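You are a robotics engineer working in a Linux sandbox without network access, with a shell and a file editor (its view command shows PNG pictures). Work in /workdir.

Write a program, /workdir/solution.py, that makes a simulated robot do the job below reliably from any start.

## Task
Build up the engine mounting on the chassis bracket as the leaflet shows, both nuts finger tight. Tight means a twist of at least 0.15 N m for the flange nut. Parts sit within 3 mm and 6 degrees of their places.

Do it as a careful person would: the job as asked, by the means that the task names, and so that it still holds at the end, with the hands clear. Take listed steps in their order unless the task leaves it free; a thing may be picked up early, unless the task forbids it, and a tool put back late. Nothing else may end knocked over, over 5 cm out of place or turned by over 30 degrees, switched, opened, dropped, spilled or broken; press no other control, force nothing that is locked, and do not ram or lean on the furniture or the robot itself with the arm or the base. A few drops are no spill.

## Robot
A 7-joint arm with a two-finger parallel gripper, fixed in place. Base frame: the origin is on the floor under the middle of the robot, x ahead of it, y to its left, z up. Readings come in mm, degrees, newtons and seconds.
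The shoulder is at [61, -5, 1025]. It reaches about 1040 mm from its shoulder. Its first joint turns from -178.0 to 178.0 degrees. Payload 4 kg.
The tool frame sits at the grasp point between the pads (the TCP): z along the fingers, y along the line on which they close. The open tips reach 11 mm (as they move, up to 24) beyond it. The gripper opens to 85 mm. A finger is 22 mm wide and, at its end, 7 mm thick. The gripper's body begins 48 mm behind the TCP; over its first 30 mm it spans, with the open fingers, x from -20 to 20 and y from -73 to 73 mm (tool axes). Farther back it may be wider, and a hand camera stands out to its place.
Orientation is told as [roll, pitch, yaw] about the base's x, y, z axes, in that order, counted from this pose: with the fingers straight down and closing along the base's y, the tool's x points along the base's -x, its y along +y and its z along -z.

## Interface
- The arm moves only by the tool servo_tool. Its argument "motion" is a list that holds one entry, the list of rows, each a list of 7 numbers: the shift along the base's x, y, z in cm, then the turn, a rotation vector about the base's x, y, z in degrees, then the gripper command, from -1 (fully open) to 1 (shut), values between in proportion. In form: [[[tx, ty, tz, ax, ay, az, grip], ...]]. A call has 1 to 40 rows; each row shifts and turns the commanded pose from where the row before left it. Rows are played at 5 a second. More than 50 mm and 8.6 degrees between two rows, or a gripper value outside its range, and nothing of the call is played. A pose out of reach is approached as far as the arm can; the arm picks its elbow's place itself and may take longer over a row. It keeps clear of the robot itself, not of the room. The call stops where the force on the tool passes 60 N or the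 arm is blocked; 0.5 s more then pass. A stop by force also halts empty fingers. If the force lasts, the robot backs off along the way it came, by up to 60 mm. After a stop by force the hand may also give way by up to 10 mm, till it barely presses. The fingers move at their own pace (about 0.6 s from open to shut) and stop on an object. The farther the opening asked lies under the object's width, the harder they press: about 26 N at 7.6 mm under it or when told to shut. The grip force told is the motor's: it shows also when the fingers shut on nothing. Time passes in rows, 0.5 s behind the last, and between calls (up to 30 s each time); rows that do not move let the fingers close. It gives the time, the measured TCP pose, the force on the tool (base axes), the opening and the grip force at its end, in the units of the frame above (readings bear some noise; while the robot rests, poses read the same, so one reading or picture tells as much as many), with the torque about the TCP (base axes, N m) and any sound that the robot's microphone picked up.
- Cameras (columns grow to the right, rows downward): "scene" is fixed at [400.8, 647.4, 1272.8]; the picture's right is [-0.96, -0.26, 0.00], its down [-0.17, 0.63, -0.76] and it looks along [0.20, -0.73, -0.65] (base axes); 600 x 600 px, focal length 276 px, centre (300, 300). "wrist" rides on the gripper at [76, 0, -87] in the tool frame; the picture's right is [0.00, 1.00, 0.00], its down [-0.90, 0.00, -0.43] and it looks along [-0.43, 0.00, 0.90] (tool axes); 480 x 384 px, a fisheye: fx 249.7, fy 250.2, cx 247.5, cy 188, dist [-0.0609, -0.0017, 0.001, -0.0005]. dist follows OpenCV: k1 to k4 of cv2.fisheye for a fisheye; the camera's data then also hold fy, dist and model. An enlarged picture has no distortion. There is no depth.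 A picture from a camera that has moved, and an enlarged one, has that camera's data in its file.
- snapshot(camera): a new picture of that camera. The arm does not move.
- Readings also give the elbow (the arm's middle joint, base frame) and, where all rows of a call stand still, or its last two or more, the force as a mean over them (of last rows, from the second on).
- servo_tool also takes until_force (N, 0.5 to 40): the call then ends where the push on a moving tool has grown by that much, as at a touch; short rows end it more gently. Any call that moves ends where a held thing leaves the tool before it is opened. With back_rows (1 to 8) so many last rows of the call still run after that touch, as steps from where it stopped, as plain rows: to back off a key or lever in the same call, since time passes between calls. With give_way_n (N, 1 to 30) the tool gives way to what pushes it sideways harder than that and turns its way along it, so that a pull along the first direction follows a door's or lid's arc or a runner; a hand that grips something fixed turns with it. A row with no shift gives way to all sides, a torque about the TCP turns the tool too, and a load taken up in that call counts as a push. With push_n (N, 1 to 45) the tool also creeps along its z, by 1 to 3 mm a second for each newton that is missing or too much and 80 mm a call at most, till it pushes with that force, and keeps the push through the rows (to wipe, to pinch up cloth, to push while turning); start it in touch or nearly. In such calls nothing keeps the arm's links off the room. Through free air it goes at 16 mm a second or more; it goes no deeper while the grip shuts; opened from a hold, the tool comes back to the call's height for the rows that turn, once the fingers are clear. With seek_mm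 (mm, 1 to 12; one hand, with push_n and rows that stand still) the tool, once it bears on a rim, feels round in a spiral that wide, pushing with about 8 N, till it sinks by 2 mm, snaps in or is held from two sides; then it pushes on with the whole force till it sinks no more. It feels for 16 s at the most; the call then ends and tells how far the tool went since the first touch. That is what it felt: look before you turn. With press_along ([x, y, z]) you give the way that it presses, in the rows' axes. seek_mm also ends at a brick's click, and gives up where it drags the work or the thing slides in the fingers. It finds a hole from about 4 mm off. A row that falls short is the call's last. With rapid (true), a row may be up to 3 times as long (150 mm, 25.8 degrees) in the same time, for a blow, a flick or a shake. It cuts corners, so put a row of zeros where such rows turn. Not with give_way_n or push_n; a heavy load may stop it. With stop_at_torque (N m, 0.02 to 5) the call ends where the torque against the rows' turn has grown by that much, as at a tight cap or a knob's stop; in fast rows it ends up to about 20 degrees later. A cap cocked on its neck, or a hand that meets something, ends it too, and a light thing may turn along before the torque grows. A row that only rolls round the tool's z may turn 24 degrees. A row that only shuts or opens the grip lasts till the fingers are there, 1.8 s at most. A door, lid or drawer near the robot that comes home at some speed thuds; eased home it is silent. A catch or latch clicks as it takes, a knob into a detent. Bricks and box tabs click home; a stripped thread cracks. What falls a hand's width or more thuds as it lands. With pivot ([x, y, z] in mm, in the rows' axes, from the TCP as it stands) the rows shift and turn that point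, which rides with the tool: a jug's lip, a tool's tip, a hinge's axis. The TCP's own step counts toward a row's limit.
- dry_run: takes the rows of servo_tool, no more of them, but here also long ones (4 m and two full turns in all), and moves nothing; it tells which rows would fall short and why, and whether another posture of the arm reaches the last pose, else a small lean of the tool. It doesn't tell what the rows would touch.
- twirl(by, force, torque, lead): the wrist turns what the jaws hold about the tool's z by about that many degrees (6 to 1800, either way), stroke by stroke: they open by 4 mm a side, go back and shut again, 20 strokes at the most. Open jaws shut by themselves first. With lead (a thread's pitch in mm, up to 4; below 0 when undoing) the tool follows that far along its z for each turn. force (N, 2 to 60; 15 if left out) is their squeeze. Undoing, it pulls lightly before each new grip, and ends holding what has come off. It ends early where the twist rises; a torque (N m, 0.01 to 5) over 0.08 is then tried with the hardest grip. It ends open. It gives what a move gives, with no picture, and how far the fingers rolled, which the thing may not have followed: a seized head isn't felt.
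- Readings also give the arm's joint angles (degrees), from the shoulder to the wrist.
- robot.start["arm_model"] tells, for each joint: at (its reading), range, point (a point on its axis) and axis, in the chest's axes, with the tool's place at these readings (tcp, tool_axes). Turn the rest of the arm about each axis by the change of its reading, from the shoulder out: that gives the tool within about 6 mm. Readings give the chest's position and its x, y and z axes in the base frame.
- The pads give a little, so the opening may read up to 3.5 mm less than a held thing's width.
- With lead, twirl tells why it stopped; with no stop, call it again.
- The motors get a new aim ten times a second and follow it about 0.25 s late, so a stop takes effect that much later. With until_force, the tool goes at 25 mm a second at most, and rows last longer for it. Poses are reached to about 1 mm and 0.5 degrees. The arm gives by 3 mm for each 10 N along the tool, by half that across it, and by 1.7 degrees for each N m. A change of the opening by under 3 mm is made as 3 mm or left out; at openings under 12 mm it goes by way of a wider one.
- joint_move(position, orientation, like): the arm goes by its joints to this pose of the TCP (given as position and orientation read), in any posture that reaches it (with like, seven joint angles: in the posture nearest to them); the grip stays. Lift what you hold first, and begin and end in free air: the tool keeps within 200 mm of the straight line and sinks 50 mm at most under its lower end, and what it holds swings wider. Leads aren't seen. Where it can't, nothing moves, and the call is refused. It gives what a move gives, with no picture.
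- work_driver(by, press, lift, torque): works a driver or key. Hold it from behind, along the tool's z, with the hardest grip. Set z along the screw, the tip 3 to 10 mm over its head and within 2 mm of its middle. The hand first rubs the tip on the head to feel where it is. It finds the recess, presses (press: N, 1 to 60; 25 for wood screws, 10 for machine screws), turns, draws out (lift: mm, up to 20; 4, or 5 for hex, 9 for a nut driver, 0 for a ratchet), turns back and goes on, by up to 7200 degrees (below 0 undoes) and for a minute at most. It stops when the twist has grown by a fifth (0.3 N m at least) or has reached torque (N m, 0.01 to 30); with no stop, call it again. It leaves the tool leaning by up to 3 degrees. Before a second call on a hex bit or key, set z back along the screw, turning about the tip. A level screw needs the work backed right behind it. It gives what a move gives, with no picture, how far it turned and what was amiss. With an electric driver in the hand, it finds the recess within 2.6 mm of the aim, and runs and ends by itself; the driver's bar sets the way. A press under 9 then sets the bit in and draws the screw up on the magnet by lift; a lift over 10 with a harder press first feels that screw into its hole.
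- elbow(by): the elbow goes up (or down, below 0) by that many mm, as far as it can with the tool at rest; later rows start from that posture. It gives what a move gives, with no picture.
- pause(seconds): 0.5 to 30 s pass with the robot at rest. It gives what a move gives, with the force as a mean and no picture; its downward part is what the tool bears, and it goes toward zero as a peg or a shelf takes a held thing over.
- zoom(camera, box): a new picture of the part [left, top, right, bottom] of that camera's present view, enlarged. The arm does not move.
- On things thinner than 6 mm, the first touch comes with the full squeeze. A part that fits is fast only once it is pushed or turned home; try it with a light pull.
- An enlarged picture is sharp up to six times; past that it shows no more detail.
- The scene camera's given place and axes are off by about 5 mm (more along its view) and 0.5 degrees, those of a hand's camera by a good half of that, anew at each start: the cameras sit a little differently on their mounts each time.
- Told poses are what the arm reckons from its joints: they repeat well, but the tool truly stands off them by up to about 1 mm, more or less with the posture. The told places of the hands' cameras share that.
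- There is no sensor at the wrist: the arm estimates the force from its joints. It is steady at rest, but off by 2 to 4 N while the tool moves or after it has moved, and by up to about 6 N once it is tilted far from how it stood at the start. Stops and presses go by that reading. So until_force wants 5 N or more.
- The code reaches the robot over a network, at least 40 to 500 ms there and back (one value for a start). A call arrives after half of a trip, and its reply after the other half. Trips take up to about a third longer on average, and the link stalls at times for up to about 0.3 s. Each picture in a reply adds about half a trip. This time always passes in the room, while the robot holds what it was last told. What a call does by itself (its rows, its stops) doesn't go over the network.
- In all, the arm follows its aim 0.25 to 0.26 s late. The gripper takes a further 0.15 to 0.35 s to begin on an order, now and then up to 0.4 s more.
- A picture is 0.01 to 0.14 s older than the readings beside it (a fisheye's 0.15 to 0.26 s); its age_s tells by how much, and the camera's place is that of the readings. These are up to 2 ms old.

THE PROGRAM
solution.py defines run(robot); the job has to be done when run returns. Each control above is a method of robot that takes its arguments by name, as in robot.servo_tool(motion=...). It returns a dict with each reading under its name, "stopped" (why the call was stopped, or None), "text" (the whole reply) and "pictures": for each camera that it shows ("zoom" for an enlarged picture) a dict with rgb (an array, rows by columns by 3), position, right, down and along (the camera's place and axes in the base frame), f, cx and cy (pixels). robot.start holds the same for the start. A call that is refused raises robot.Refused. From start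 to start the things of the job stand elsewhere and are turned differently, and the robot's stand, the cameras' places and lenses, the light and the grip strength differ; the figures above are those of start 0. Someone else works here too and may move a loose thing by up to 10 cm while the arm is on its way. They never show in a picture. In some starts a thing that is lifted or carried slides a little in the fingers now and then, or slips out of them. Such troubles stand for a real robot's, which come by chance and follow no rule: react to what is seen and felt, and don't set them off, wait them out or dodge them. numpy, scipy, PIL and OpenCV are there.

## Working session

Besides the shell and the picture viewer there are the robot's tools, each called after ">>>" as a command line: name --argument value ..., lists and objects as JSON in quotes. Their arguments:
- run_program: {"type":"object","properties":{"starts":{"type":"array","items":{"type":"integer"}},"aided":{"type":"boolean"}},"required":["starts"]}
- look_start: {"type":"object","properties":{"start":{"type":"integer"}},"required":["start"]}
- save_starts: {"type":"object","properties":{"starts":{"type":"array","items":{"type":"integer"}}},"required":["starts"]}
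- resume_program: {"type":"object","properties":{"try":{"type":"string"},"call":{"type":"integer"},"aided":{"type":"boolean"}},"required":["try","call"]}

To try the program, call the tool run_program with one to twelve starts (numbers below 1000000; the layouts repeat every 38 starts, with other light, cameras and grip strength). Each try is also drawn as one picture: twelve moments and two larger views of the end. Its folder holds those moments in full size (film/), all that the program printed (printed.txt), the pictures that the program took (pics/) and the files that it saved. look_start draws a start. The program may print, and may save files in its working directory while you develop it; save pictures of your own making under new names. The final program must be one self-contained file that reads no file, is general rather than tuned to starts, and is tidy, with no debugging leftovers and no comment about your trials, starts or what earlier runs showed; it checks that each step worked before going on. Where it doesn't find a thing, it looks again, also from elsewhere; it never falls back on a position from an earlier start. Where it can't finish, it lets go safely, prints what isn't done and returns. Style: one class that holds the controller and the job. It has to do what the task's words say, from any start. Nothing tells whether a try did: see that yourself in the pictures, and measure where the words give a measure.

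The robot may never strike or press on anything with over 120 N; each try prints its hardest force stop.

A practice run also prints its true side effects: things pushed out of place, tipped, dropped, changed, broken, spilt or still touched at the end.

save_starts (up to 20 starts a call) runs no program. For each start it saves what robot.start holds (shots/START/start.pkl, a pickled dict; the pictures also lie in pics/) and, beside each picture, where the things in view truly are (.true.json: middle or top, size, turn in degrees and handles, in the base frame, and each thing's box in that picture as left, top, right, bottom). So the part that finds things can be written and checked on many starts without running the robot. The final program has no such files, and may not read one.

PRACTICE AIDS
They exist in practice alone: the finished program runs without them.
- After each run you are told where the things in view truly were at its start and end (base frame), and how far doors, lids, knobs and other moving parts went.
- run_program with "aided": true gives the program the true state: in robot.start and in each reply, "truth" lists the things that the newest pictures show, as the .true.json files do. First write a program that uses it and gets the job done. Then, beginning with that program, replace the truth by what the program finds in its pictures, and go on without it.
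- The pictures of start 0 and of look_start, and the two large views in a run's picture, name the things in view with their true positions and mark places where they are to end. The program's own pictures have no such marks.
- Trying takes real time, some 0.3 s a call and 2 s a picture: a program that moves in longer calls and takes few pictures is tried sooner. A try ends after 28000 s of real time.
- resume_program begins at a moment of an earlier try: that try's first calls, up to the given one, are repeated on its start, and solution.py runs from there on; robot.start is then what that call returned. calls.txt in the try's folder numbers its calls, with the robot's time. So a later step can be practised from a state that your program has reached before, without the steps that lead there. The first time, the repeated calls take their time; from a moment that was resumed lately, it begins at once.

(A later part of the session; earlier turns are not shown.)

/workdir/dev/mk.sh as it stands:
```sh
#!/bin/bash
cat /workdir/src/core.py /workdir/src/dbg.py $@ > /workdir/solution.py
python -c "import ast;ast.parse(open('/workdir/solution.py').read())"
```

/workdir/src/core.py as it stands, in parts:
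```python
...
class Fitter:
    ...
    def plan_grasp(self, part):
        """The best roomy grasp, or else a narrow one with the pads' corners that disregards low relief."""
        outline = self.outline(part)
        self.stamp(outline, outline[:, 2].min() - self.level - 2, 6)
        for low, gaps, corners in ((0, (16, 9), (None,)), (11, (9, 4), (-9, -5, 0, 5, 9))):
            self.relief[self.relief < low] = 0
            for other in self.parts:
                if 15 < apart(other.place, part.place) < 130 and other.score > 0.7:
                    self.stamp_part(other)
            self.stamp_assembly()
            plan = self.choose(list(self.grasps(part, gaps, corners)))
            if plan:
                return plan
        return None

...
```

View /tmp/m.png

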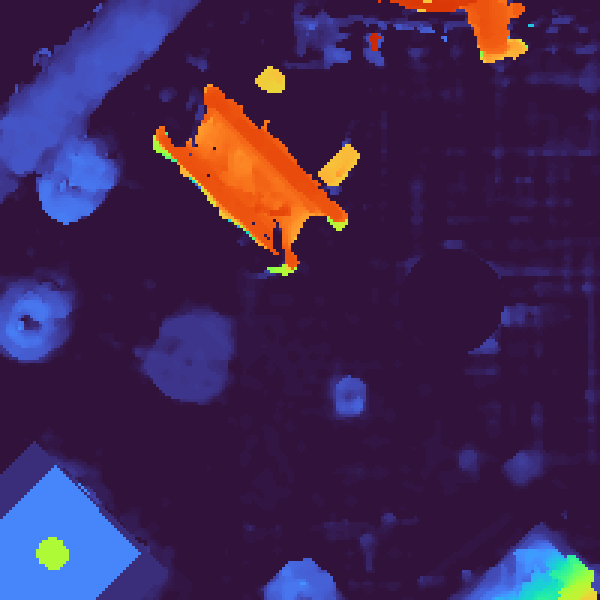

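```bash
cd /workdir; sed -i 's/(11, (9, 4), (-9, -5, 0, 5, 9))/(15, (9, 4), (-9, -5, 0, 5, 9))/' src/core.py; cd dev; python mem.py new | sed -n 6,7p; cd ..; dev/mk.sh
```

```text
plan 2.6 ['VmHWM:\t  193732 kB', 'VmRSS:\t  191832 kB']
(54.2, array([920.44,   3.03, 740.32]), np.float64(0.7431448254773941), (56, 9))
```

>>> run_program --starts '[47,51,52,53,54,55,56,57,38,88]'

```text
start 47: the program ran to its end; ended at 1597 s after 838 calls; force stops 0; side effects: none; picture: runs/032_start47/film.png
truly, at the start (base frame, mm): 
truly, at the end (base frame, mm): cup washer middle [475.0, 281.0, 752.0], turned 38.0 degrees; cup washer middle [557.0, 200.0, 794.0], turned -140.0 degrees; cup washer middle [557.0, 200.0, 752.0], turned -83.0 degrees; cup washer middle [475.0, 282.0, 794.0], turned -50.0 degrees; engine arm middle [516.0, 240.0, 795.0], turned -45.0 degrees; flange nut middle [475.0, 282.0, 805.0], turned 4.0 degrees; flange nut middle [557.0, 200.0, 805.0], turned 62.0 degrees; chassis bracket middle [516.0, 241.0, 764.0], turned -45.0 degrees; tile chip middle [436.0, 370.0, 724.0], turned -3.0 degrees; rusty mount middle [701.0, -65.0, 789.0], turned 45.0 degrees; pebble middle [434.0, 418.0, 724.0], turned -58.0 degrees
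                                                                                                                                                                                                                                                                                                                                                                                                                                                                                                                                                                                                                                                                                                                                                                                                                                                                                                                                                                                                                                                                                                                                                                                                                                                                                                                                                                                                                                                                                                                                                                                                                                                                                                                                                                                                                                                                                                                                                                                                                                                                                                                                                                                                                                                                                                                                                                                                                                                                      
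['DROPPED cup up [-151.   74.   49.]', 'DROPPED cup up [-95.  68. 117.]', 'sits cup up 1', 'gap 19.0', 'DONE 13'] ['311212']

start 51: the program ran to its end; ended at 1395 s after 722 calls; force stops 0; side effects: none; picture: runs/032_start51/film.png
truly, at the start (base frame, mm): 
truly, at the end (base frame, mm): cup washer middle [511.0, 317.0, 752.0], turned -38.0 degrees; rubber cushion middle [511.0, 316.0, 762.0], turned -141.0 degrees; cup washer middle [510.0, 317.0, 794.0], turned -166.0 degrees; rubber cushion middle [511.0, 316.0, 784.0], turned -126.0 degrees; cup washer middle [593.0, 234.0, 794.0], turned -74.0 degrees; engine arm middle [551.0, 275.0, 795.0], turned -45.0 degrees; flange nut middle [592.0, 235.0, 805.0], turned 143.0 degrees; flange nut middle [510.0, 317.0, 805.0], turned 18.0 degrees; chassis bracket middle [551.0, 276.0, 764.0], turned -45.0 degrees; tile chip middle [471.0, 405.0, 724.0], turned -3.0 degrees; rusty mount middle [737.0, -30.0, 789.0], turned 45.0 degrees; pebble middle [470.0, 454.0, 724.0], turned -58.0 degrees
                                                                                                                                                                                                                                                                                                                                                                                                                                                                                                                                                                                                                                                                                                                                                                                                                                                                                                                                                                                                                                                                                                                                                                                                                                                                                                                                              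                                                                                                                                                                                                                                                                                                                                                                                                                                                                                                                                                                                                                                                                                                                                                                                                                                                                                                                                                                                                                                                                                                                                                                                                                              
['DONE 13'] ['302744']

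start 52: the program ran to its end; ended at 1488 s after 711 calls; force stops 0; side effects: none; picture: runs/032_start52/film.png
truly, at the start (base frame, mm): 
truly, at the end (base frame, mm): cup washer middle [440.0, 317.0, 752.0], turned 147.0 degrees; cup washer middle [439.0, 317.0, 794.0], turned 160.0 degrees; cup washer middle [522.0, 234.0, 752.0], turned 44.0 degrees; rubber cushion middle [440.0, 316.0, 762.0], turned 8.0 degrees; cup washer middle [522.0, 235.0, 794.0], turned -81.0 degrees; engine arm middle [480.0, 275.0, 795.0], turned 135.0 degrees; flange nut middle [522.0, 234.0, 805.0], turned -156.0 degrees; flange nut middle [440.0, 316.0, 805.0], turned -96.0 degrees; chassis bracket middle [481.0, 275.0, 764.0], turned -45.0 degrees; tile chip middle [401.0, 405.0, 724.0], turned -3.0 degrees; rusty mount middle [666.0, -30.0, 789.0], turned 45.0 degrees; pebble middle [399.0, 454.0, 724.0], turned -58.0 degrees
                                                                                                                                                                                                                                                                                                                                                                                                                                                                                                                                                                                                                                                                                                                                                                                                                                                                                                                                                                                                                                                                                                                                                                                                                                                                                                                                                                                                                                                                                    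                                                                                                                                                                                                                                                                                                                                                                                                                                                                                                                                                                                                                                                                                                                                                                                                                                                                                                                                                                                                                                                                
['gap 41.0', 'gap 19.0', 'DONE 13'] ['310372']

start 53: the program ran to its end; ended at 1460 s after 708 calls; force stops 0; side effects: none; picture: runs/032_start53/film.png
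truly, at the start (base frame, mm): 
truly, at the end (base frame, mm): rubber cushion middle [510.0, 316.0, 762.0], turned 13.0 degrees; cup washer middle [510.0, 317.0, 794.0], turned -160.0 degrees; cup washer middle [510.0, 317.0, 752.0], turned 82.0 degrees; rubber cushion middle [511.0, 316.0, 784.0], turned 135.0 degrees; cup washer middle [592.0, 235.0, 794.0], turned 156.0 degrees; engine arm middle [552.0, 276.0, 795.0], turned -45.0 degrees; flange nut middle [511.0, 317.0, 805.0], turned 101.0 degrees; flange nut middle [593.0, 235.0, 805.0], turned 158.0 degrees; chassis bracket middle [552.0, 276.0, 764.0], turned -45.0 degrees; tile chip middle [484.0, 437.0, 724.0], turned -7.0 degrees; rusty mount middle [737.0, -30.0, 789.0], turned 45.0 degrees; pebble middle [470.0, 454.0, 724.0], turned -58.0 degrees; leaflet middle [820.0, 424.0, 853.0], turned -45.0 degrees; grease nipple middle [247.0, 480.0, 753.0], turned -135.0 degrees
                                                                                                                                                                                                                                                                                                                                                                                                                                                                                                                                                                                                                                                                                                                                                                                                                                                                                                                                                                                                                                                                                                                                                                                                                                                                                                                                                                                                                                                                                             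                                                                                                                                                                                                                                                                                                                                                                                                                                                                                                                                                                                                                                                                                                                                                                                                                                                                                                                                                                                                                                                                               
['DONE 13'] ['309628']

start 54: the program ran to its end; ended at 1642 s after 808 calls; force stops 0; side effects: none; picture: runs/032_start54/film.png
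truly, at the start (base frame, mm): 
truly, at the end (base frame, mm): cup washer middle [546.0, 353.0, 752.0], turned -146.0 degrees; rubber cushion middle [546.0, 351.0, 762.0], turned -138.0 degrees; rubber cushion middle [546.0, 352.0, 784.0], turned -105.0 degrees; cup washer middle [628.0, 271.0, 794.0], turned -82.0 degrees; cup washer middle [628.0, 271.0, 752.0], turned -39.0 degrees; cup washer middle [547.0, 352.0, 794.0], turned 135.0 degrees; engine arm middle [587.0, 311.0, 795.0], turned 135.0 degrees; flange nut middle [628.0, 270.0, 805.0], turned -145.0 degrees; flange nut middle [546.0, 352.0, 805.0], turned -140.0 degrees; chassis bracket middle [587.0, 311.0, 764.0], turned -45.0 degrees; tile chip middle [507.0, 440.0, 724.0], turned -3.0 degrees; rusty mount middle [772.0, 6.0, 789.0], turned 45.0 degrees; pebble middle [505.0, 489.0, 724.0], turned -58.0 degrees
                                                                                                                                                                                                                                                                                                                                                                                                                                                                                                                                                                                                                                                                                                                                                                                                                                                                                                                                                                                                                                                                                                                                                                                                                                                                                                                                                                                                                                                                                                                                                         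                                                                                                                                                                                                                                                                                                                                                                                                                                                                                                                                                                                                                                                                                                                                                                                                                                                                                                                       
['gap 20.0', 'DROPPED rubber down [-99.  76.  86.]', 'DROPPED cup down [-198.  166.   48.]', 'DONE 13'] ['308112']

start 55: the program ran to its end; ended at 1564 s after 945 calls; force stops 0; side effects: none; picture: runs/032_start55/film.png
truly, at the start (base frame, mm): 
truly, at the end (base frame, mm): cup washer middle [522.0, 234.0, 752.0], turned 129.0 degrees; rubber cushion middle [439.0, 317.0, 762.0], turned -110.0 degrees; rubber cushion middle [440.0, 317.0, 784.0], turned 172.0 degrees; cup washer middle [522.0, 236.0, 794.0], turned -163.0 degrees; cup washer middle [440.0, 317.0, 752.0], turned 151.0 degrees; cup washer middle [440.0, 317.0, 794.0], turned 171.0 degrees; engine arm middle [481.0, 275.0, 795.0], turned -45.0 degrees; flange nut middle [440.0, 317.0, 805.0], turned 125.0 degrees; flange nut middle [522.0, 235.0, 805.0], turned 161.0 degrees; chassis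 bracket middle [481.0, 276.0, 764.0], turned -45.0 degrees; tile chip middle [401.0, 405.0, 724.0], turned -3.0 degrees; rusty mount middle [666.0, -30.0, 789.0], turned 45.0 degrees; pebble middle [399.0, 454.0, 724.0], turned -58.0 degrees
                                                                                                                                                                                                                                                                                                                                                                                                                                                                                                                                                                                                                                                                                                                                                                                                                                                                                                                                                                                                                                                                                                                                                                                                                                                                                                                                                                                                                                                                                                                                                                                                                                                                                                                                                                                                                                                                                                                                                                                                                                                                                                                                                                                                                                             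                                                                                                                                        
['DROPPED sleeve [113. -68.  84.]', 'DROPPED sleeve [-161.   29.   62.]', 'DROPPED rubber up [ 82. -81. 109.]', 'sits rubber up 0', 'gap 39.0', 'DROPPED cup down [-180.   59.   49.]', 'DONE 13'] ['312344']

start 56: the program ran to its end; ended at 1256 s after 731 calls; force stops 0; side effects: none; picture: runs/032_start56/film.png
truly, at the start (base frame, mm): 
truly, at the end (base frame, mm): rubber cushion middle [510.0, 316.0, 762.0], turned 165.0 degrees; cup washer middle [592.0, 235.0, 794.0], turned 164.0 degrees; cup washer middle [511.0, 317.0, 752.0], turned -82.0 degrees; cup washer middle [511.0, 317.0, 794.0], turned -91.0 degrees; engine arm middle [551.0, 275.0, 795.0], turned 135.0 degrees; flange nut middle [511.0, 317.0, 805.0], turned 2.0 degrees; flange nut middle [593.0, 235.0, 805.0], turned 139.0 degrees; chassis bracket middle [552.0, 276.0, 764.0], turned -45.0 degrees; tile chip middle [471.0, 405.0, 724.0], turned -3.0 degrees; rusty mount middle [737.0, -30.0, 789.0], turned 45.0 degrees; pebble middle [470.0, 454.0, 724.0], turned -58.0 degrees
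                                                                                                                                                                                                                                                                                                                                                                                                                                                                                                                                                                                                                                                                                                                                                                                                                                                                                                                                                                                                                                                                                                                                                                                                                                                                                                                                                                                                                                                                                                                                                                                                                                                                                                                                                                                                                                                                                                                                                                                                                                                                                                                                                                                                                                                                                                                                                                                                                                                                                                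                                                                
['gap 43.0', 'DONE 13'] ['308852']

start 57: the program ran to its end; ended at 1342 s after 738 calls; force stops 0; side effects: none; picture: runs/032_start57/film.png
truly, at the start (base frame, mm): 
truly, at the end (base frame, mm): cup washer middle [484.0, -87.0, 752.0], turned 164.0 degrees; cup washer middle [485.0, -88.0, 794.0], turned 173.0 degrees; cup washer middle [485.0, -203.0, 752.0], turned 158.0 degrees; rubber cushion middle [485.0, -203.0, 762.0], turned -140.0 degrees; cup washer middle [485.0, -203.0, 794.0], turned 107.0 degrees; engine arm middle [486.0, -145.0, 795.0], turned -90.0 degrees; flange nut middle [485.0, -87.0, 805.0], turned 17.0 degrees; flange nut middle [485.0, -203.0, 805.0], turned 94.0 degrees; chassis bracket middle [485.0, -145.0, 764.0], turned -90.0 degrees; tile chip middle [520.0, 3.0, 724.0], turned -48.0 degrees; rusty mount middle [400.0, -492.0, 789.0], turned 0.0 degrees; stud nut middle [364.0, -505.0, 828.0], turned 0.0 degrees; pebble middle [553.0, 39.0, 724.0], turned -103.0 degrees; stud nut middle [436.0, -505.0, 828.0], turned 0.0 degrees
                                                                                                                                                                                                                                                                                                                                                                                                                                                                                                                                                                                                                                                                                                                                                                                                                                                                                                                                                                                                                                                                                                                                                                                                                                                 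                                                                                                                                                                                                                                                                                                                                                                                                                                                                                                                                                                                                                                                                                                                                                                                                                                                                                                                                                                                                                                                                                                                                                                                                                                                                                                                           
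['DONE 13'] ['320104']

start 38: the program ran to its end; ended at 1439 s after 827 calls; force stops 0; side effects: none; picture: runs/032_start38/film.png
truly, at the start (base frame, mm): 
truly, at the end (base frame, mm): cup washer middle [510.0, 245.0, 752.0], turned -112.0 degrees; rubber cushion middle [592.0, 163.0, 784.0], turned -96.0 degrees; cup washer middle [511.0, 246.0, 794.0], turned 162.0 degrees; cup washer middle [593.0, 164.0, 752.0], turned -119.0 degrees; rubber cushion middle [511.0, 245.0, 762.0], turned 171.0 degrees; rubber cushion middle [511.0, 245.0, 784.0], turned 122.0 degrees; cup washer middle [593.0, 163.0, 794.0], turned 179.0 degrees; engine arm middle [552.0, 205.0, 795.0], turned -45.0 degrees; flange nut middle [510.0, 246.0, 805.0], turned 143.0 degrees; flange nut middle [592.0, 164.0, 805.0], turned -39.0 degrees; chassis bracket middle [551.0, 205.0, 764.0], turned -45.0 degrees; tile chip middle [471.0, 334.0, 724.0], turned -3.0 degrees; rusty mount middle [737.0, -100.0, 789.0], turned 45.0 degrees; pebble middle [470.0, 383.0, 724.0], turned -58.0 degrees
                                                                                                                                                                                                                                                                                                                                                                                                                                                                                                                                                                                                                                                                                                                                                                                                                                                                                                                                                                                                                                                                                                                                                                                                                                                                                                                 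                                                                                                                                                                                                                                                                                                                                                                                                                                                                                                                                                                                                                                                                                                                                                                                                                                                                                                                                                                                                                                                                                                                                                                                                                
['DROPPED rubber down [ -62. -134.   61.]', 'DONE 13'] ['311180']

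start 88: the program ran to its end; ended at 2244 s after 1616 calls; force stops 0; side effects: none; picture: runs/032_start88/film.png
truly, at the start (base frame, mm): 
truly, at the end (base frame, mm): 
                                                                                                                                                                                                                                                                                                                                                                                                                                                                                                                                                                                                                                                                                                                                                                                                                                                                                                                                                                                                                                                                                                                                                                                                                                                                                                                                                                                                                                                                                                                                                                                                                                                                                                                                                                                                                                                                                                                                                                                                                 
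['FAIL no plan rubber down [617. 196. 747.]', 'FAIL no plan rubber down [626. 209. 764.]', 'FAIL no plan rubber down [626. 210. 763.]', 'FAIL no plan rubber down [613. 202. 747.]', 'FAIL no plan rubber down [627. 209. 761.]', 'FAIL no plan rubber down [627. 204. 764.]', 'FAIL no plan rubber down [622. 190. 757.]', 'FAIL no plan rubber down [613. 202. 747.]', 'FAIL no plan rubber down [617. 197. 747.]', 'FAIL no plan rubber down [626. 207. 764.]', 'FAIL no plan rubber down [622. 191. 758.]', 'FAIL no plan rubber down [625. 207. 761.]', 'FAIL 8'] ['314068']
```

```bash
cd /workdir && ls && ls dev exp runs | head -150 && wc -l src/core.py && cat dev/p.sh dev/an.py dev/mk.sh
```

```text
dev
exp
pics
runs
shots
solution.py
src
start0
dev:
V0.pkl
an.py
ba.py
ba0.npy
ba2.py
ba3.py
base.py
cal.pkl
cal.py
core_020.py
core_024.py
core_029.py
core_v1.py
cover.py
cover2.py
cross.py
det.py
det2.py
det3.py
det4.py
diffs.py
ed.py
exams.py
fits.py
foot3.py
geo.py
h.py
leaf.py
mem.py
mk.sh
p.sh
prof.py
refine.py
refit.py
rel.py
rel2.py
res.py
scans.py
show.py
sol_019.py
squ.py
when.py

exp:
b1.py
b2.py
build_lib.py
drop1.py
drop_lib.py
flip.py
flip2.py
nut1.py
nut2.py
tmp.py

runs:
001_start0
003_start0
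004_start3
005_start0
006_start0
007_start0
008_start0
009_start0
009_start1
009_start11
009_start12
009_start14
009_start15
009_start19
009_start2
009_start3
009_start4
009_start5
009_start6
010_start0
010_start1
010_start11
010_start12
010_start14
010_start15
010_start19
010_start2
010_start3
010_start4
010_start5
010_start6
011_start0
012_start0
012_start2
012_start3
013_start2
014_start2
015_start2
017_start0
017_start1
017_start3
018_start1
019_start11
019_start3
019_start4
019_start5
019_start6
019_start7
020_start0
020_start1
020_start10
020_start12
020_start13
020_start2
020_start8
020_start9
021_start10
022_start10
023_start2
024_start10
025_start10
026_start10
027_start10
028_start2
029_start0
029_start14
029_start15
029_start16
029_start17
029_start18
029_start19
029_start9
030_start39
030_start40
030_start41
030_start42
030_start43
030_start44
030_start45
030_start46
030_start48
030_start49
030_start50
030_start51
031_start38
031_start47
031_start51
031_start52
031_start53
031_start54
031_start55
031_start56
031_start57
1272 src/core.py
#!/bin/bash
grep '^\[\|Stuck\|Error' /workdir/runs/$1/printed.txt | grep -v "STATE\|elbow" | sed 's/stopped in row \([0-9]*\): the force on the tool changed.*tool got/STOP\1/; s/; the commanded pose is now the measured one//; s/  */ /g; s/turn \[-\?0\. -\?0\. -\?0\.\]//' | cut -c1-${2:-200}
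import sys,re,glob,collections,numpy as np
for run in sorted(sum((glob.glob(f'/workdir/runs/{a}*') for a in sys.argv[1:]),[])):
    L=[l.rstrip() for l in open(run+'/printed.txt') if l.startswith('[')]
    print('==',run.split('/')[-1], 'grip',max([float(l.split()[4]) for l in L if ' jaws 0 ' in l] or [0]), 'plans',sum('] plan' in l for l in L),'scans',sum('] detect' in l for l in L), 'bracket',[l.split()[3] for l in L if '] bracket' in l])
    for l in L:
        l=re.sub(r'stopped in row (\d+): the force on the tool changed.*tool got',r'STOP\1',l); l=re.sub(' +',' ',l)
        m=re.search(r'fit\d+ ([a-z ]+) ([-\d.]+) shift \[(.*?)\] turn \[(.*?)\]',l)
        show=False
        if m:
            sh=np.array(m[3].split(),float); tu=np.array(m[4].split(),float)
            show=float(m[2])<0.5 or np.linalg.norm(sh)>2.2 or np.linalg.norm(tu)>2.5
        elif '] gap' in l: show=not -2<float(l.split()[2])<2
        elif '] plan' in l: show=abs(float(re.search(r'\((-?[\d.]+),',l)[1]))>20
        elif '] twirl' in l: show=False
        elif "] placing" in l: show=abs(float(l.split()[2]))>1
        elif any(w in l for w in ('short','DROPPED','unflip','FAIL','False','extra')): show='elbow' not in l
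        if show: print('  ',l[:190])
    print('   twirl',' | '.join(' '.join([l.split()[2],'T' if 'torque' in l else 'None' if ' None ' in l else l.split(None,3)[3][:90],re.search(r'(?:None|for) ([-\d.]+)',l)[1] if re.search(r'(?:None|for) ([-\d.]+)',l) else '']) for l in L if '] twirl' in l))
#!/bin/bash
cat /workdir/src/core.py /workdir/src/dbg.py $@ > /workdir/solution.py
python -c "import ast;ast.parse(open('/workdir/solution.py').read())"
```

```bash
cd /workdir && sed -n 1,420p src/core.py
```

```text
"""Builds the engine mounting on the chassis bracket in the leaflet's order and runs both nuts down finger tight.

Lengths are in mm and angles in degrees. Things are found by fitting edge models of them to enlarged pictures of the
wrist camera. A height map, made from pairs of those pictures, keeps the hand clear of whatever else is on the bench.
"""
from contextlib import suppress
from dataclasses import dataclass
from functools import lru_cache
from itertools import combinations, product

import cv2
import numpy as np
from scipy.optimize import least_squares
from scipy.spatial.transform import Rotation

UP = np.array([0.0, 0.0, 1.0])
EYE = np.eye(3)

# Three windows (left, right, top, bottom, as tangents) that cover the wrist camera's view above the fingers.
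TILES = [(-0.53, 0.53, -0.92, 0.14), (-1.51, -0.45, -0.92, 0.14), (0.45, 1.51, -0.92, 0.14)]

# Half sections (radius, height) of the round parts. "Up" and "down" tell where a cup's rim or a rubber's collar points.
CUP = [(7.3, 0), (26, 0), (28, 8), (26, 8), (24.7, 3), (7.3, 3), (6.5, 2.2), (6.5, 0.8)]
RUBBER = [(10.5, 0), (22, 0), (24, 3.3), (24, 15), (22, 18), (14.6, 18), (14.6, 20.3), (13.5, 21.7), (10.5, 21.7),
          (9.5, 20.6), (9.5, 1.2)]
PROFILES = {
    "cup up": CUP,
    "cup down": [(r, 8 - z) for r, z in CUP[::-1]],
    "rubber up": RUBBER,
    "rubber down": [(r, 21.7 - z) for r, z in RUBBER[::-1]],
    "sleeve": [(7.1, 0), (8.3, 0), (9, 0.7), (9, 43.3), (8.3, 44), (7.1, 44), (6.4, 43.3), (6.4, 0.7)],
    "nut": [(6.3, 0), (12.5, 0), (12.5, 1.3), (11, 3), (9.6, 3), (9.6, 13), (9.05, 14), (6.3, 14), (5.4, 12.8),
            (5.4, 1.2)],
    "stud": [(0, 0), (6, 0), (6, 58.1), (4.4, 60.3), (0, 60.3)],
}

# The engine arm's foot: radii of its holes and ends, thickness of its plate, and a top corner of its lug.
FOOT_HOLE, FOOT_END, FOOT_PLATE, LUG = 15.6, 25.0, 8.0, np.array([19.0, 6.0, 52.0])

# The studs' spacing and thread, and heights over the bench. A loose nut rests on a stud at STUD_END.
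SPAN, PITCH = 116.0, 1.75
FLANGE, DECK, SLEEVE_TOP, STUD_END, STUD_TOP = 6.0, 28.0, 75.0, 86.8, 88.3


@dataclass
class Kind:
    """How one kind of part is recognised, gripped and seated."""
    radius: float
    height: float
    width: float         # between the pads
    tips: float          # height of the fingertips over the part's base
    seat: float          # height of its base over the bench when built in
    rings: tuple         # circles (radius, height) that show from above
    least: float         # least score of a fit that counts as a find
    favour: float = 0.0  # head start over kinds that look like it


# In the leaflet's order.
KINDS = {
    "cup up": Kind(28, 8, 56, 2.2, 28, ((27, 8), (7, 3)), 0.72, 0.06),
    "sleeve": Kind(9, 44, 18, 24, 31, ((9, 44), (6.5, 44)), 0.5),
    "rubber up": Kind(24, 22, 48, 8, 31, ((14, 21), (10, 21)), 0.65, 0.15),
    "foot": Kind(25, 52, 12, 28, 49, ((15.6, 8),), 0.55),
    "rubber down": Kind(24, 22, 48, 9, 53, ((23, 21), (10, 21)), 0.65),
    "cup down": Kind(28, 8, 55, 1.8, 70, ((26, 8), (7, 8)), 0.75),
    "nut": Kind(12.5, 14, 21, 7, 78, ((6, 14), (9.3, 14)), 0.5),
}


@dataclass(eq=False)
class Part:
    """A part's pose: the middle of its base, its axes as columns, and how well that pose fitted the pictures."""
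    kind: str
    place: np.ndarray
    axes: np.ndarray
    score: float = 0.0

    @property
    def centre(self):
        return self.place + KINDS[self.kind].height / 2 * self.axes[:, 2]

    @property
    def tilt(self):
        return float(np.degrees(np.arccos(np.clip(self.axes[2, 2], -1, 1))))

    def upended(self):
        return Part(self.kind, 2 * self.centre - self.place, self.axes @ np.diag([1.0, -1.0, -1.0]), self.score)


class Stuck(Exception):
    """The job cannot go on."""


class Dropped(Exception):
    """The held part has left the fingers."""


def spin(axis, degrees):
    """The rotation matrix for a turn about an axis."""
    return Rotation.from_rotvec(np.asarray(axis, float) * degrees, degrees=True).as_matrix()


def wrap(degrees):
    return (degrees + 180.0) % 360.0 - 180.0


def flat(degrees):
    """The level unit vector with this bearing."""
    return np.array([np.cos(np.radians(degrees)), np.sin(np.radians(degrees)), 0.0])


def bearing(v):
    return float(np.degrees(np.arctan2(v[1], v[0])))


def apart(a, b):
    """The distance of two points as seen from above."""
    return float(np.hypot(a[0] - b[0], a[1] - b[1]))


def fingertip(width):
    """How far the fingertips reach beyond the TCP at this opening."""
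    return np.sqrt(57.15 ** 2 - (width / 2 - 5.34) ** 2) - 32.42


class Fitter:
    """Controls the arm and does the job."""

    def __init__(self, robot):
        self.robot = robot
        self.reading = robot.start
        self.aim, self.aim_axes, self.opening = self.position, self.axes, 85.0

        model = robot.start["arm_model"]
        shoulder, elbow, wrist = (np.array(model["point"][i], float) for i in (1, 3, 5))
        self.shoulder = shoulder + robot.start["chest position"]
        self.arm_length = np.linalg.norm(elbow - shoulder) + np.linalg.norm(wrist - elbow) - 25.0
        self.hand_length = np.linalg.norm(model["tcp"] - wrist)

        self.lens = robot.start["pictures"]["wrist"]
        self.mount = self.axes.T @ (self.lens["position"] - self.position)
        self.mount_axes = np.array([self.lens[k] for k in ("right", "down", "along")]) @ self.axes
        self.mount_error = np.zeros(6)

        self.level = 0.0                                # height of the bench
        self.middle = self.position                     # of the bracket
        self.inward = self.sideways = None              # across and along the bracket
        self.relief = np.zeros((901, 901), np.float32)  # heights over the bench, in cells of 2 mm round the bracket
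        self.parts, self.studs, self.built = [], [], []
        self.views = []                                 # pictures of the bench to compare with when a part is lost
        self.hints = []                                 # where a lost part was last
        self.spots = []                                 # places on the bench that parts have left free
        self.misses, self.tried = [], []                # places where a pick failed, and grasps used so far
        self.held = None                                # the part in the fingers, in the tool frame
        self.gauge = 0.0                                # its width between the pads
        self.origin = None                              # the pose in which it can be set down

    # ---- arm

    @property
    def position(self):
        return np.array(self.reading["position"], float)

    @property
    def axes(self):
        turn = Rotation.from_euler("xyz", self.reading["orientation"], degrees=True)
        return turn.as_matrix() @ np.diag([-1.0, 1.0, -1.0])

    @property
    def width(self):
        return self.reading["gripper_width"]

    @property
    def flipped(self):
        return abs(self.reading["joint angles"][4]) > 90

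    @staticmethod
    def hand_axes(heading, lean=0.0):
        """Tool axes with the camera facing the heading and the fingers leaning that way."""
        return spin(UP, heading) @ spin([0, 1, 0], -lean) @ np.diag([1.0, -1.0, -1.0])

    @staticmethod
    def heading(axes):
        return bearing(axes[:, 1]) + 90.0

    def azimuth(self, point):
        return bearing(point[:2] - self.shoulder[:2])

    def reachable(self, point, axes):
        span = np.linalg.norm(point - self.hand_length * axes[..., 2] - self.shoulder, axis=-1)
        return (span > 290.0) & (span < self.arm_length)

    def ceiling(self, point, axes):
        """The greatest height that the hand reaches over this point."""
        wrist = point - self.hand_length * axes[..., 2] - self.shoulder
        spare = self.arm_length ** 2 - (wrist[..., :2] ** 2).sum(-1)
        return point[..., 2] - wrist[..., 2] + np.sqrt(np.maximum(spare, 0))

    def path(self, point, axes, pace, unwind=False):
        """Poses from the present aim to a new one. With unwind, the last joint turns the way that it has room for."""
        swing = 0.0
        if unwind:
            joint, flip = self.reading["joint angles"][6], 180 * self.flipped
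            twist = joint + wrap(self.heading(self.aim_axes) - self.azimuth(self.aim) + flip - joint)
            swing = (wrap(self.heading(axes) - self.azimuth(point) + flip) - twist
                     + wrap(self.azimuth(point) - self.azimuth(self.aim)))
        rest = Rotation.from_matrix(axes @ spin(UP, swing) @ self.aim_axes.T).as_rotvec(degrees=True)
        steps = max(np.linalg.norm(point - self.aim) / pace, (abs(swing) + np.linalg.norm(rest)) / 7.5)
        shares = np.linspace(0, 1, int(np.ceil(steps + 1e-6)) + 1)[1:]
        return [(self.aim + s * (point - self.aim), spin(rest, s) @ self.aim_axes @ spin(UP, -s * swing))
                for s in shares]

    def play(self, poses, rest, **options):
        """Moves through the poses and rests for some rows. Tells whether the hand arrived."""
        poses, arrived = poses + poses[-1:] * rest, True
        while poses and arrived:
            rows = []
            for there, turned in poses[:40]:
                turn = Rotation.from_matrix(turned @ self.aim_axes.T).as_rotvec(degrees=True)
                rows.append([float(v) for v in (*(there - self.aim) / 10, *turn, 1 - self.opening / 42.5)])
                self.aim, self.aim_axes = there, turned
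            poses, self.reading = poses[40:], self.robot.servo_tool(motion=[rows], **options)
            if self.reading["stopped"] or np.linalg.norm(self.position - self.aim) > 8:
                self.aim, self.aim_axes, arrived = self.position, self.axes, False
        if self.held and not self.holding:
            raise Dropped
        return arrived

    def move(self, point, axes=None, pace=30.0, rest=3, **options):
        return self.play(self.path(point, self.aim_axes if axes is None else axes, pace), rest, **options)

    def settle(self, point, axes=None):
        """Moves to a pose and takes out what the reading still shows as missing."""
        self.move(point, axes, pace=12)
        for _ in range(3):
            miss = point - self.position
            if not 0.35 < np.linalg.norm(miss[:2]) < 3:
                break
            self.move(self.aim + 0.8 * miss)

    def raise_elbow(self):
        across = flat(self.azimuth(self.position - self.hand_length * self.axes[:, 2]) + 90)
        if abs((self.reading["elbow"] - self.shoulder) @ across) > 90:
            self.reading = self.robot.elbow(by=250)

    def unflip_wrist(self):
        """Brings the wrist back to its usual side after a strong lean has turned it over."""
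        if not self.flipped:
            return
        heading = self.azimuth(self.middle)
        point = np.r_[(self.shoulder + 490 * flat(heading))[:2], self.level + 270]
        self.travel(point, self.hand_axes(heading, 35) @ spin(UP, 90))
        with suppress(self.robot.Refused):
            self.reading = self.robot.joint_move(position=self.reading["position"],
                                                 orientation=self.reading["orientation"],
                                                 like=[heading, 15, 0, 115, 0, 15, -90])
        self.aim, self.aim_axes = self.position, self.axes
        self.move(point, self.hand_axes(heading) @ spin(UP, 90))

    def jaws(self, opening):
        self.opening = float(np.clip(opening, 0, 85))
        self.move(self.aim, rest=3)

    def route(self, point, axes, pace):
        """The cheapest way over the relief. A held part goes low and over bare bench where it can."""
        poses = [(self.aim, self.aim_axes)] + self.path(np.r_[point[:2], self.aim[2]], axes, pace, unwind=True)
        line, turns = (np.array(entries) for entries in zip(*poses))
        body, bows = self.hand_points(self.width), np.zeros(1)
        if self.held:
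            body, bows = np.r_[body, self.outline(self.held)], np.linspace(-0.4, 0.4, 9)
        aside = np.sin(np.linspace(0, np.pi, len(line)))[:, None] * np.cross(UP, line[-1] - line[0])
        routes = line + bows[:, None, None] * aside
        routes[..., 2] += self.headroom(routes[:, :, None] + body @ turns.transpose(0, 2, 1))
        costs = 1 + (routes[..., 2] - self.level) / 100 + 20 * ~self.reachable(routes, turns)
        if self.held:
            costs += 5 * (self.relief_at(routes + turns @ self.held.centre, KINDS[self.held.kind].radius + 8) > 5.5)
        strides = np.linalg.norm(np.diff(routes[..., :2], axis=1), axis=2)
        return routes[np.argmin((strides * costs[:, 1:]).sum(1))], turns

    def travel(self, point, axes):
        """Rises, crosses over whatever is in between and comes down to the pose. Tells whether it arrived."""
        pace = 14 if self.held else 40
        for _ in range(3):
            route, turns = self.route(point, axes, pace)
            route[[0, -1], 2] = np.maximum(route[[0, -1], 2], (self.aim[2], point[2]))
            if not self.held:
                route[:, 2] = np.maximum(route[:, 2], np.minimum(route[:, 2].max(), self.ceiling(route, turns)))
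            steps = np.arange(len(route))
            route[:, 2] = (route[:, 2] - 25 * abs(steps - steps[:, None])).max(1)
            if route[0, 2] > self.aim[2] + 3:
                self.move(route[0], pace=pace, rest=1)
            if self.aim[2] < route[0, 2] - 10:
                continue
            across = list(zip(route, turns))[1:]
            if route[-1, 2] < point[2] + 1:
                if self.play(across, 3):
                    return True
            elif self.play(across, 1) and self.move(point, pace=min(pace, 25)):
                return True
        return False

    # ---- camera

    def zoom(self, window):
        """An enlarged wrist picture of a window, with its camera and the pose of the hand."""
        x0, x1, y0, y1 = window
        run = np.linspace(0, 1, 9)
        xs, ys = x0 + (x1 - x0) * run, y0 + (y1 - y0) * run
        lens = self.lens
        matrix = np.array([[lens["f"], 0, lens["cx"]], [0, lens.get("fy", lens["f"]), lens["cy"]], [0, 0, 1]])

        def pixels(x, y):
            points = np.stack(np.broadcast_arrays(x, y), -1)[None].astype(float)
            return cv2.fisheye.distortPoints(points, matrix, np.array(lens["dist"], float))[0]

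        height, width = lens["rgb"].shape[:2]
        box = [pixels(x0, ys)[:, 0].max(), pixels(xs, y0)[:, 1].max(),
               pixels(x1, ys)[:, 0].min(), pixels(xs, y1)[:, 1].min()]
        box = np.clip(np.round(box), 0, [width, height] * 2).astype(int).tolist()
        shot = self.robot.zoom(camera="wrist", box=box)["pictures"]["zoom"]
        told = Rotation.from_matrix(np.array([shot[k] for k in ("right", "down", "along")]).T).as_matrix()
        picture = dict(rgb=shot["rgb"], told=(np.array(shot["position"], float), told),
                       K=np.array([[shot["f"], 0, shot["cx"] - 0.5], [0, shot["f"], shot["cy"] - 0.5], [0, 0, 1]]),
                       hand=(self.position, self.axes, self.width))
        return self.place_camera(picture)

    def place_camera(self, picture):
        """Corrects the told camera pose by the error of the mount."""
        place, axes = picture["told"]
        picture["eye"] = place + axes @ self.mount_error[:3]
        picture["axes"] = axes @ spin(self.mount_error[3:], 1.0)
        return picture

    def close_up(self, point, radius):
        x, y, depth = self.mount_axes @ ((point - self.position) @ self.axes - self.mount)
        half = max(radius / depth * np.hypot(1, np.hypot(x, y) / depth), 0.17)
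        x, y = np.clip(x / depth, half - 1.3, 1.3 - half), np.clip(y / depth, half - 0.92, 0.95 - half)
        return self.zoom((x - half, x + half, y - half, y + half))

    def sweep(self, eye, heading, lean):
        """Puts the camera at a place and takes the whole view in tiles."""
        axes = self.hand_axes(heading, lean)
        self.travel(eye - axes @ self.mount, axes)
        return [self.zoom(window) for window in TILES]

    def stereo(self, spot, height, slant=0.0):
        """Two sweeps side by side that look down on a spot, at a slant if the arm cannot get over it."""
        for slant in np.arange(slant, 41, 4.0):
            heading = self.azimuth(spot)
            eye = spot + height * (UP - np.tan(np.radians(slant)) * flat(heading))
            axes = self.hand_axes(heading, slant + 8)
            if self.reachable(eye - axes @ self.mount, axes) or apart(eye, self.shoulder) < 500:
                break
        return [self.sweep(eye + side * 22 * flat(heading + 90), heading, slant + 8) for side in (1, -1)]

    # ---- edges

    @staticmethod
    def grid(middle, half, scale, angle=0.0):
        """A level grid: its map from cells to the base frame, its cells per mm and its size."""
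        half = np.broadcast_to(half, 2)
        steps = spin(UP, angle)[:2, :2]
        return np.c_[steps / scale, middle[:2] - steps @ half], scale, tuple(int(2 * h * scale) + 1 for h in half)

    @staticmethod
    def rectify(picture, image, level, grid):
        """The image as it lies on a level plane, and the cells that it covers."""
        plane = np.r_[grid[0], [[0, 0, level]]]
        plane[:, 2] -= picture["eye"]
        warp, size = picture["K"] @ picture["axes"].T @ plane, grid[2]
        inside = np.zeros(image.shape[:2], np.uint8)
        inside[3:-3, 3:-3] = 1
        seen = cv2.warpPerspective(inside, warp, size, flags=cv2.WARP_INVERSE_MAP | cv2.INTER_NEAREST)
        seen &= warp[2, 0] * np.arange(size[0]) + warp[2, 1] * np.arange(size[1])[:, None] + warp[2, 2] > 0
        return cv2.warpPerspective(image, warp, size, flags=cv2.WARP_INVERSE_MAP | cv2.INTER_LINEAR,
                                   borderMode=cv2.BORDER_REPLICATE), seen

    @staticmethod
    def shades(picture):
        return cv2.GaussianBlur(np.log(picture["rgb"].astype(np.float32) + 15), (0, 0), 0.7)

    @staticmethod
    def edges(image, floor, power=1.0):
        """Edge directions as doubled-angle vectors, of about length one wherever the contrast exceeds the floor."""
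        gx, gy = (cv2.Scharr(image, cv2.CV_32F, i, 1 - i, scale=1 / 32) for i in (1, 0))
        xx, yy, xy = (cv2.transform(term, np.full((1, 3), 1 / 3)) for term in (gx * gx, gy * gy, gx * gy))
        return np.dstack([xx - yy, 2 * xy]) / ((xx + yy + floor ** 2) ** power)[..., None]

    def edge_field(self, pictures, level, grid):
        """The mean edges of several pictures on a level plane, where only edges of that height coincide."""
        total = np.zeros(grid[2][::-1] + (2,), np.float32)
        count = np.zeros(grid[2][::-1], np.float32)
        for picture in pictures:
            image, seen = self.rectify(picture, self.shades(picture), level, grid)
            x, y, w, h = cv2.boundingRect(seen)
            if min(w, h) >= 3:
                part = np.s_[y:y + h, x:x + w]
                total[part] += self.edges(image[part], 0.04) * seen[part][..., None]
                count[part] += seen[part]
        return total / np.maximum(count, 2)[..., None]

    @staticmethod
    def correlate(field, weights, normals):
        weights = weights / weights.sum()
        return sum(cv2.filter2D(field[..., i], -1, (weights * part(2 * normals)).astype(np.float32),
                                borderType=cv2.BORDER_CONSTANT) for i, part in enumerate((np.cos, np.sin)))

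    def ring_score(self, field, radius):
        n = int(radius) + 2
        y, x = np.mgrid[-n:n + 1, -n:n + 1]
        return self.correlate(field, np.maximum(0, 1 - abs(np.hypot(x, y) - radius)), np.arctan2(y, x))

    def box_score(self, field, half, angle, scale, end_weight):
        n = int(np.hypot(*half) * scale) + 2
        y, x = np.mgrid[-n:n + 1, -n:n + 1]
        c, s, _ = flat(angle)
        along, across = abs(c * x + s * y) - half[0] * scale, abs(c * y - s * x) - half[1] * scale
        ends = along > across
        weights = np.maximum(0, 1 - abs(np.maximum(along, across))) * np.where(ends, end_weight, 1)
        return self.correlate(field, weights, np.radians(angle + np.where(ends, 0, 90)))
```

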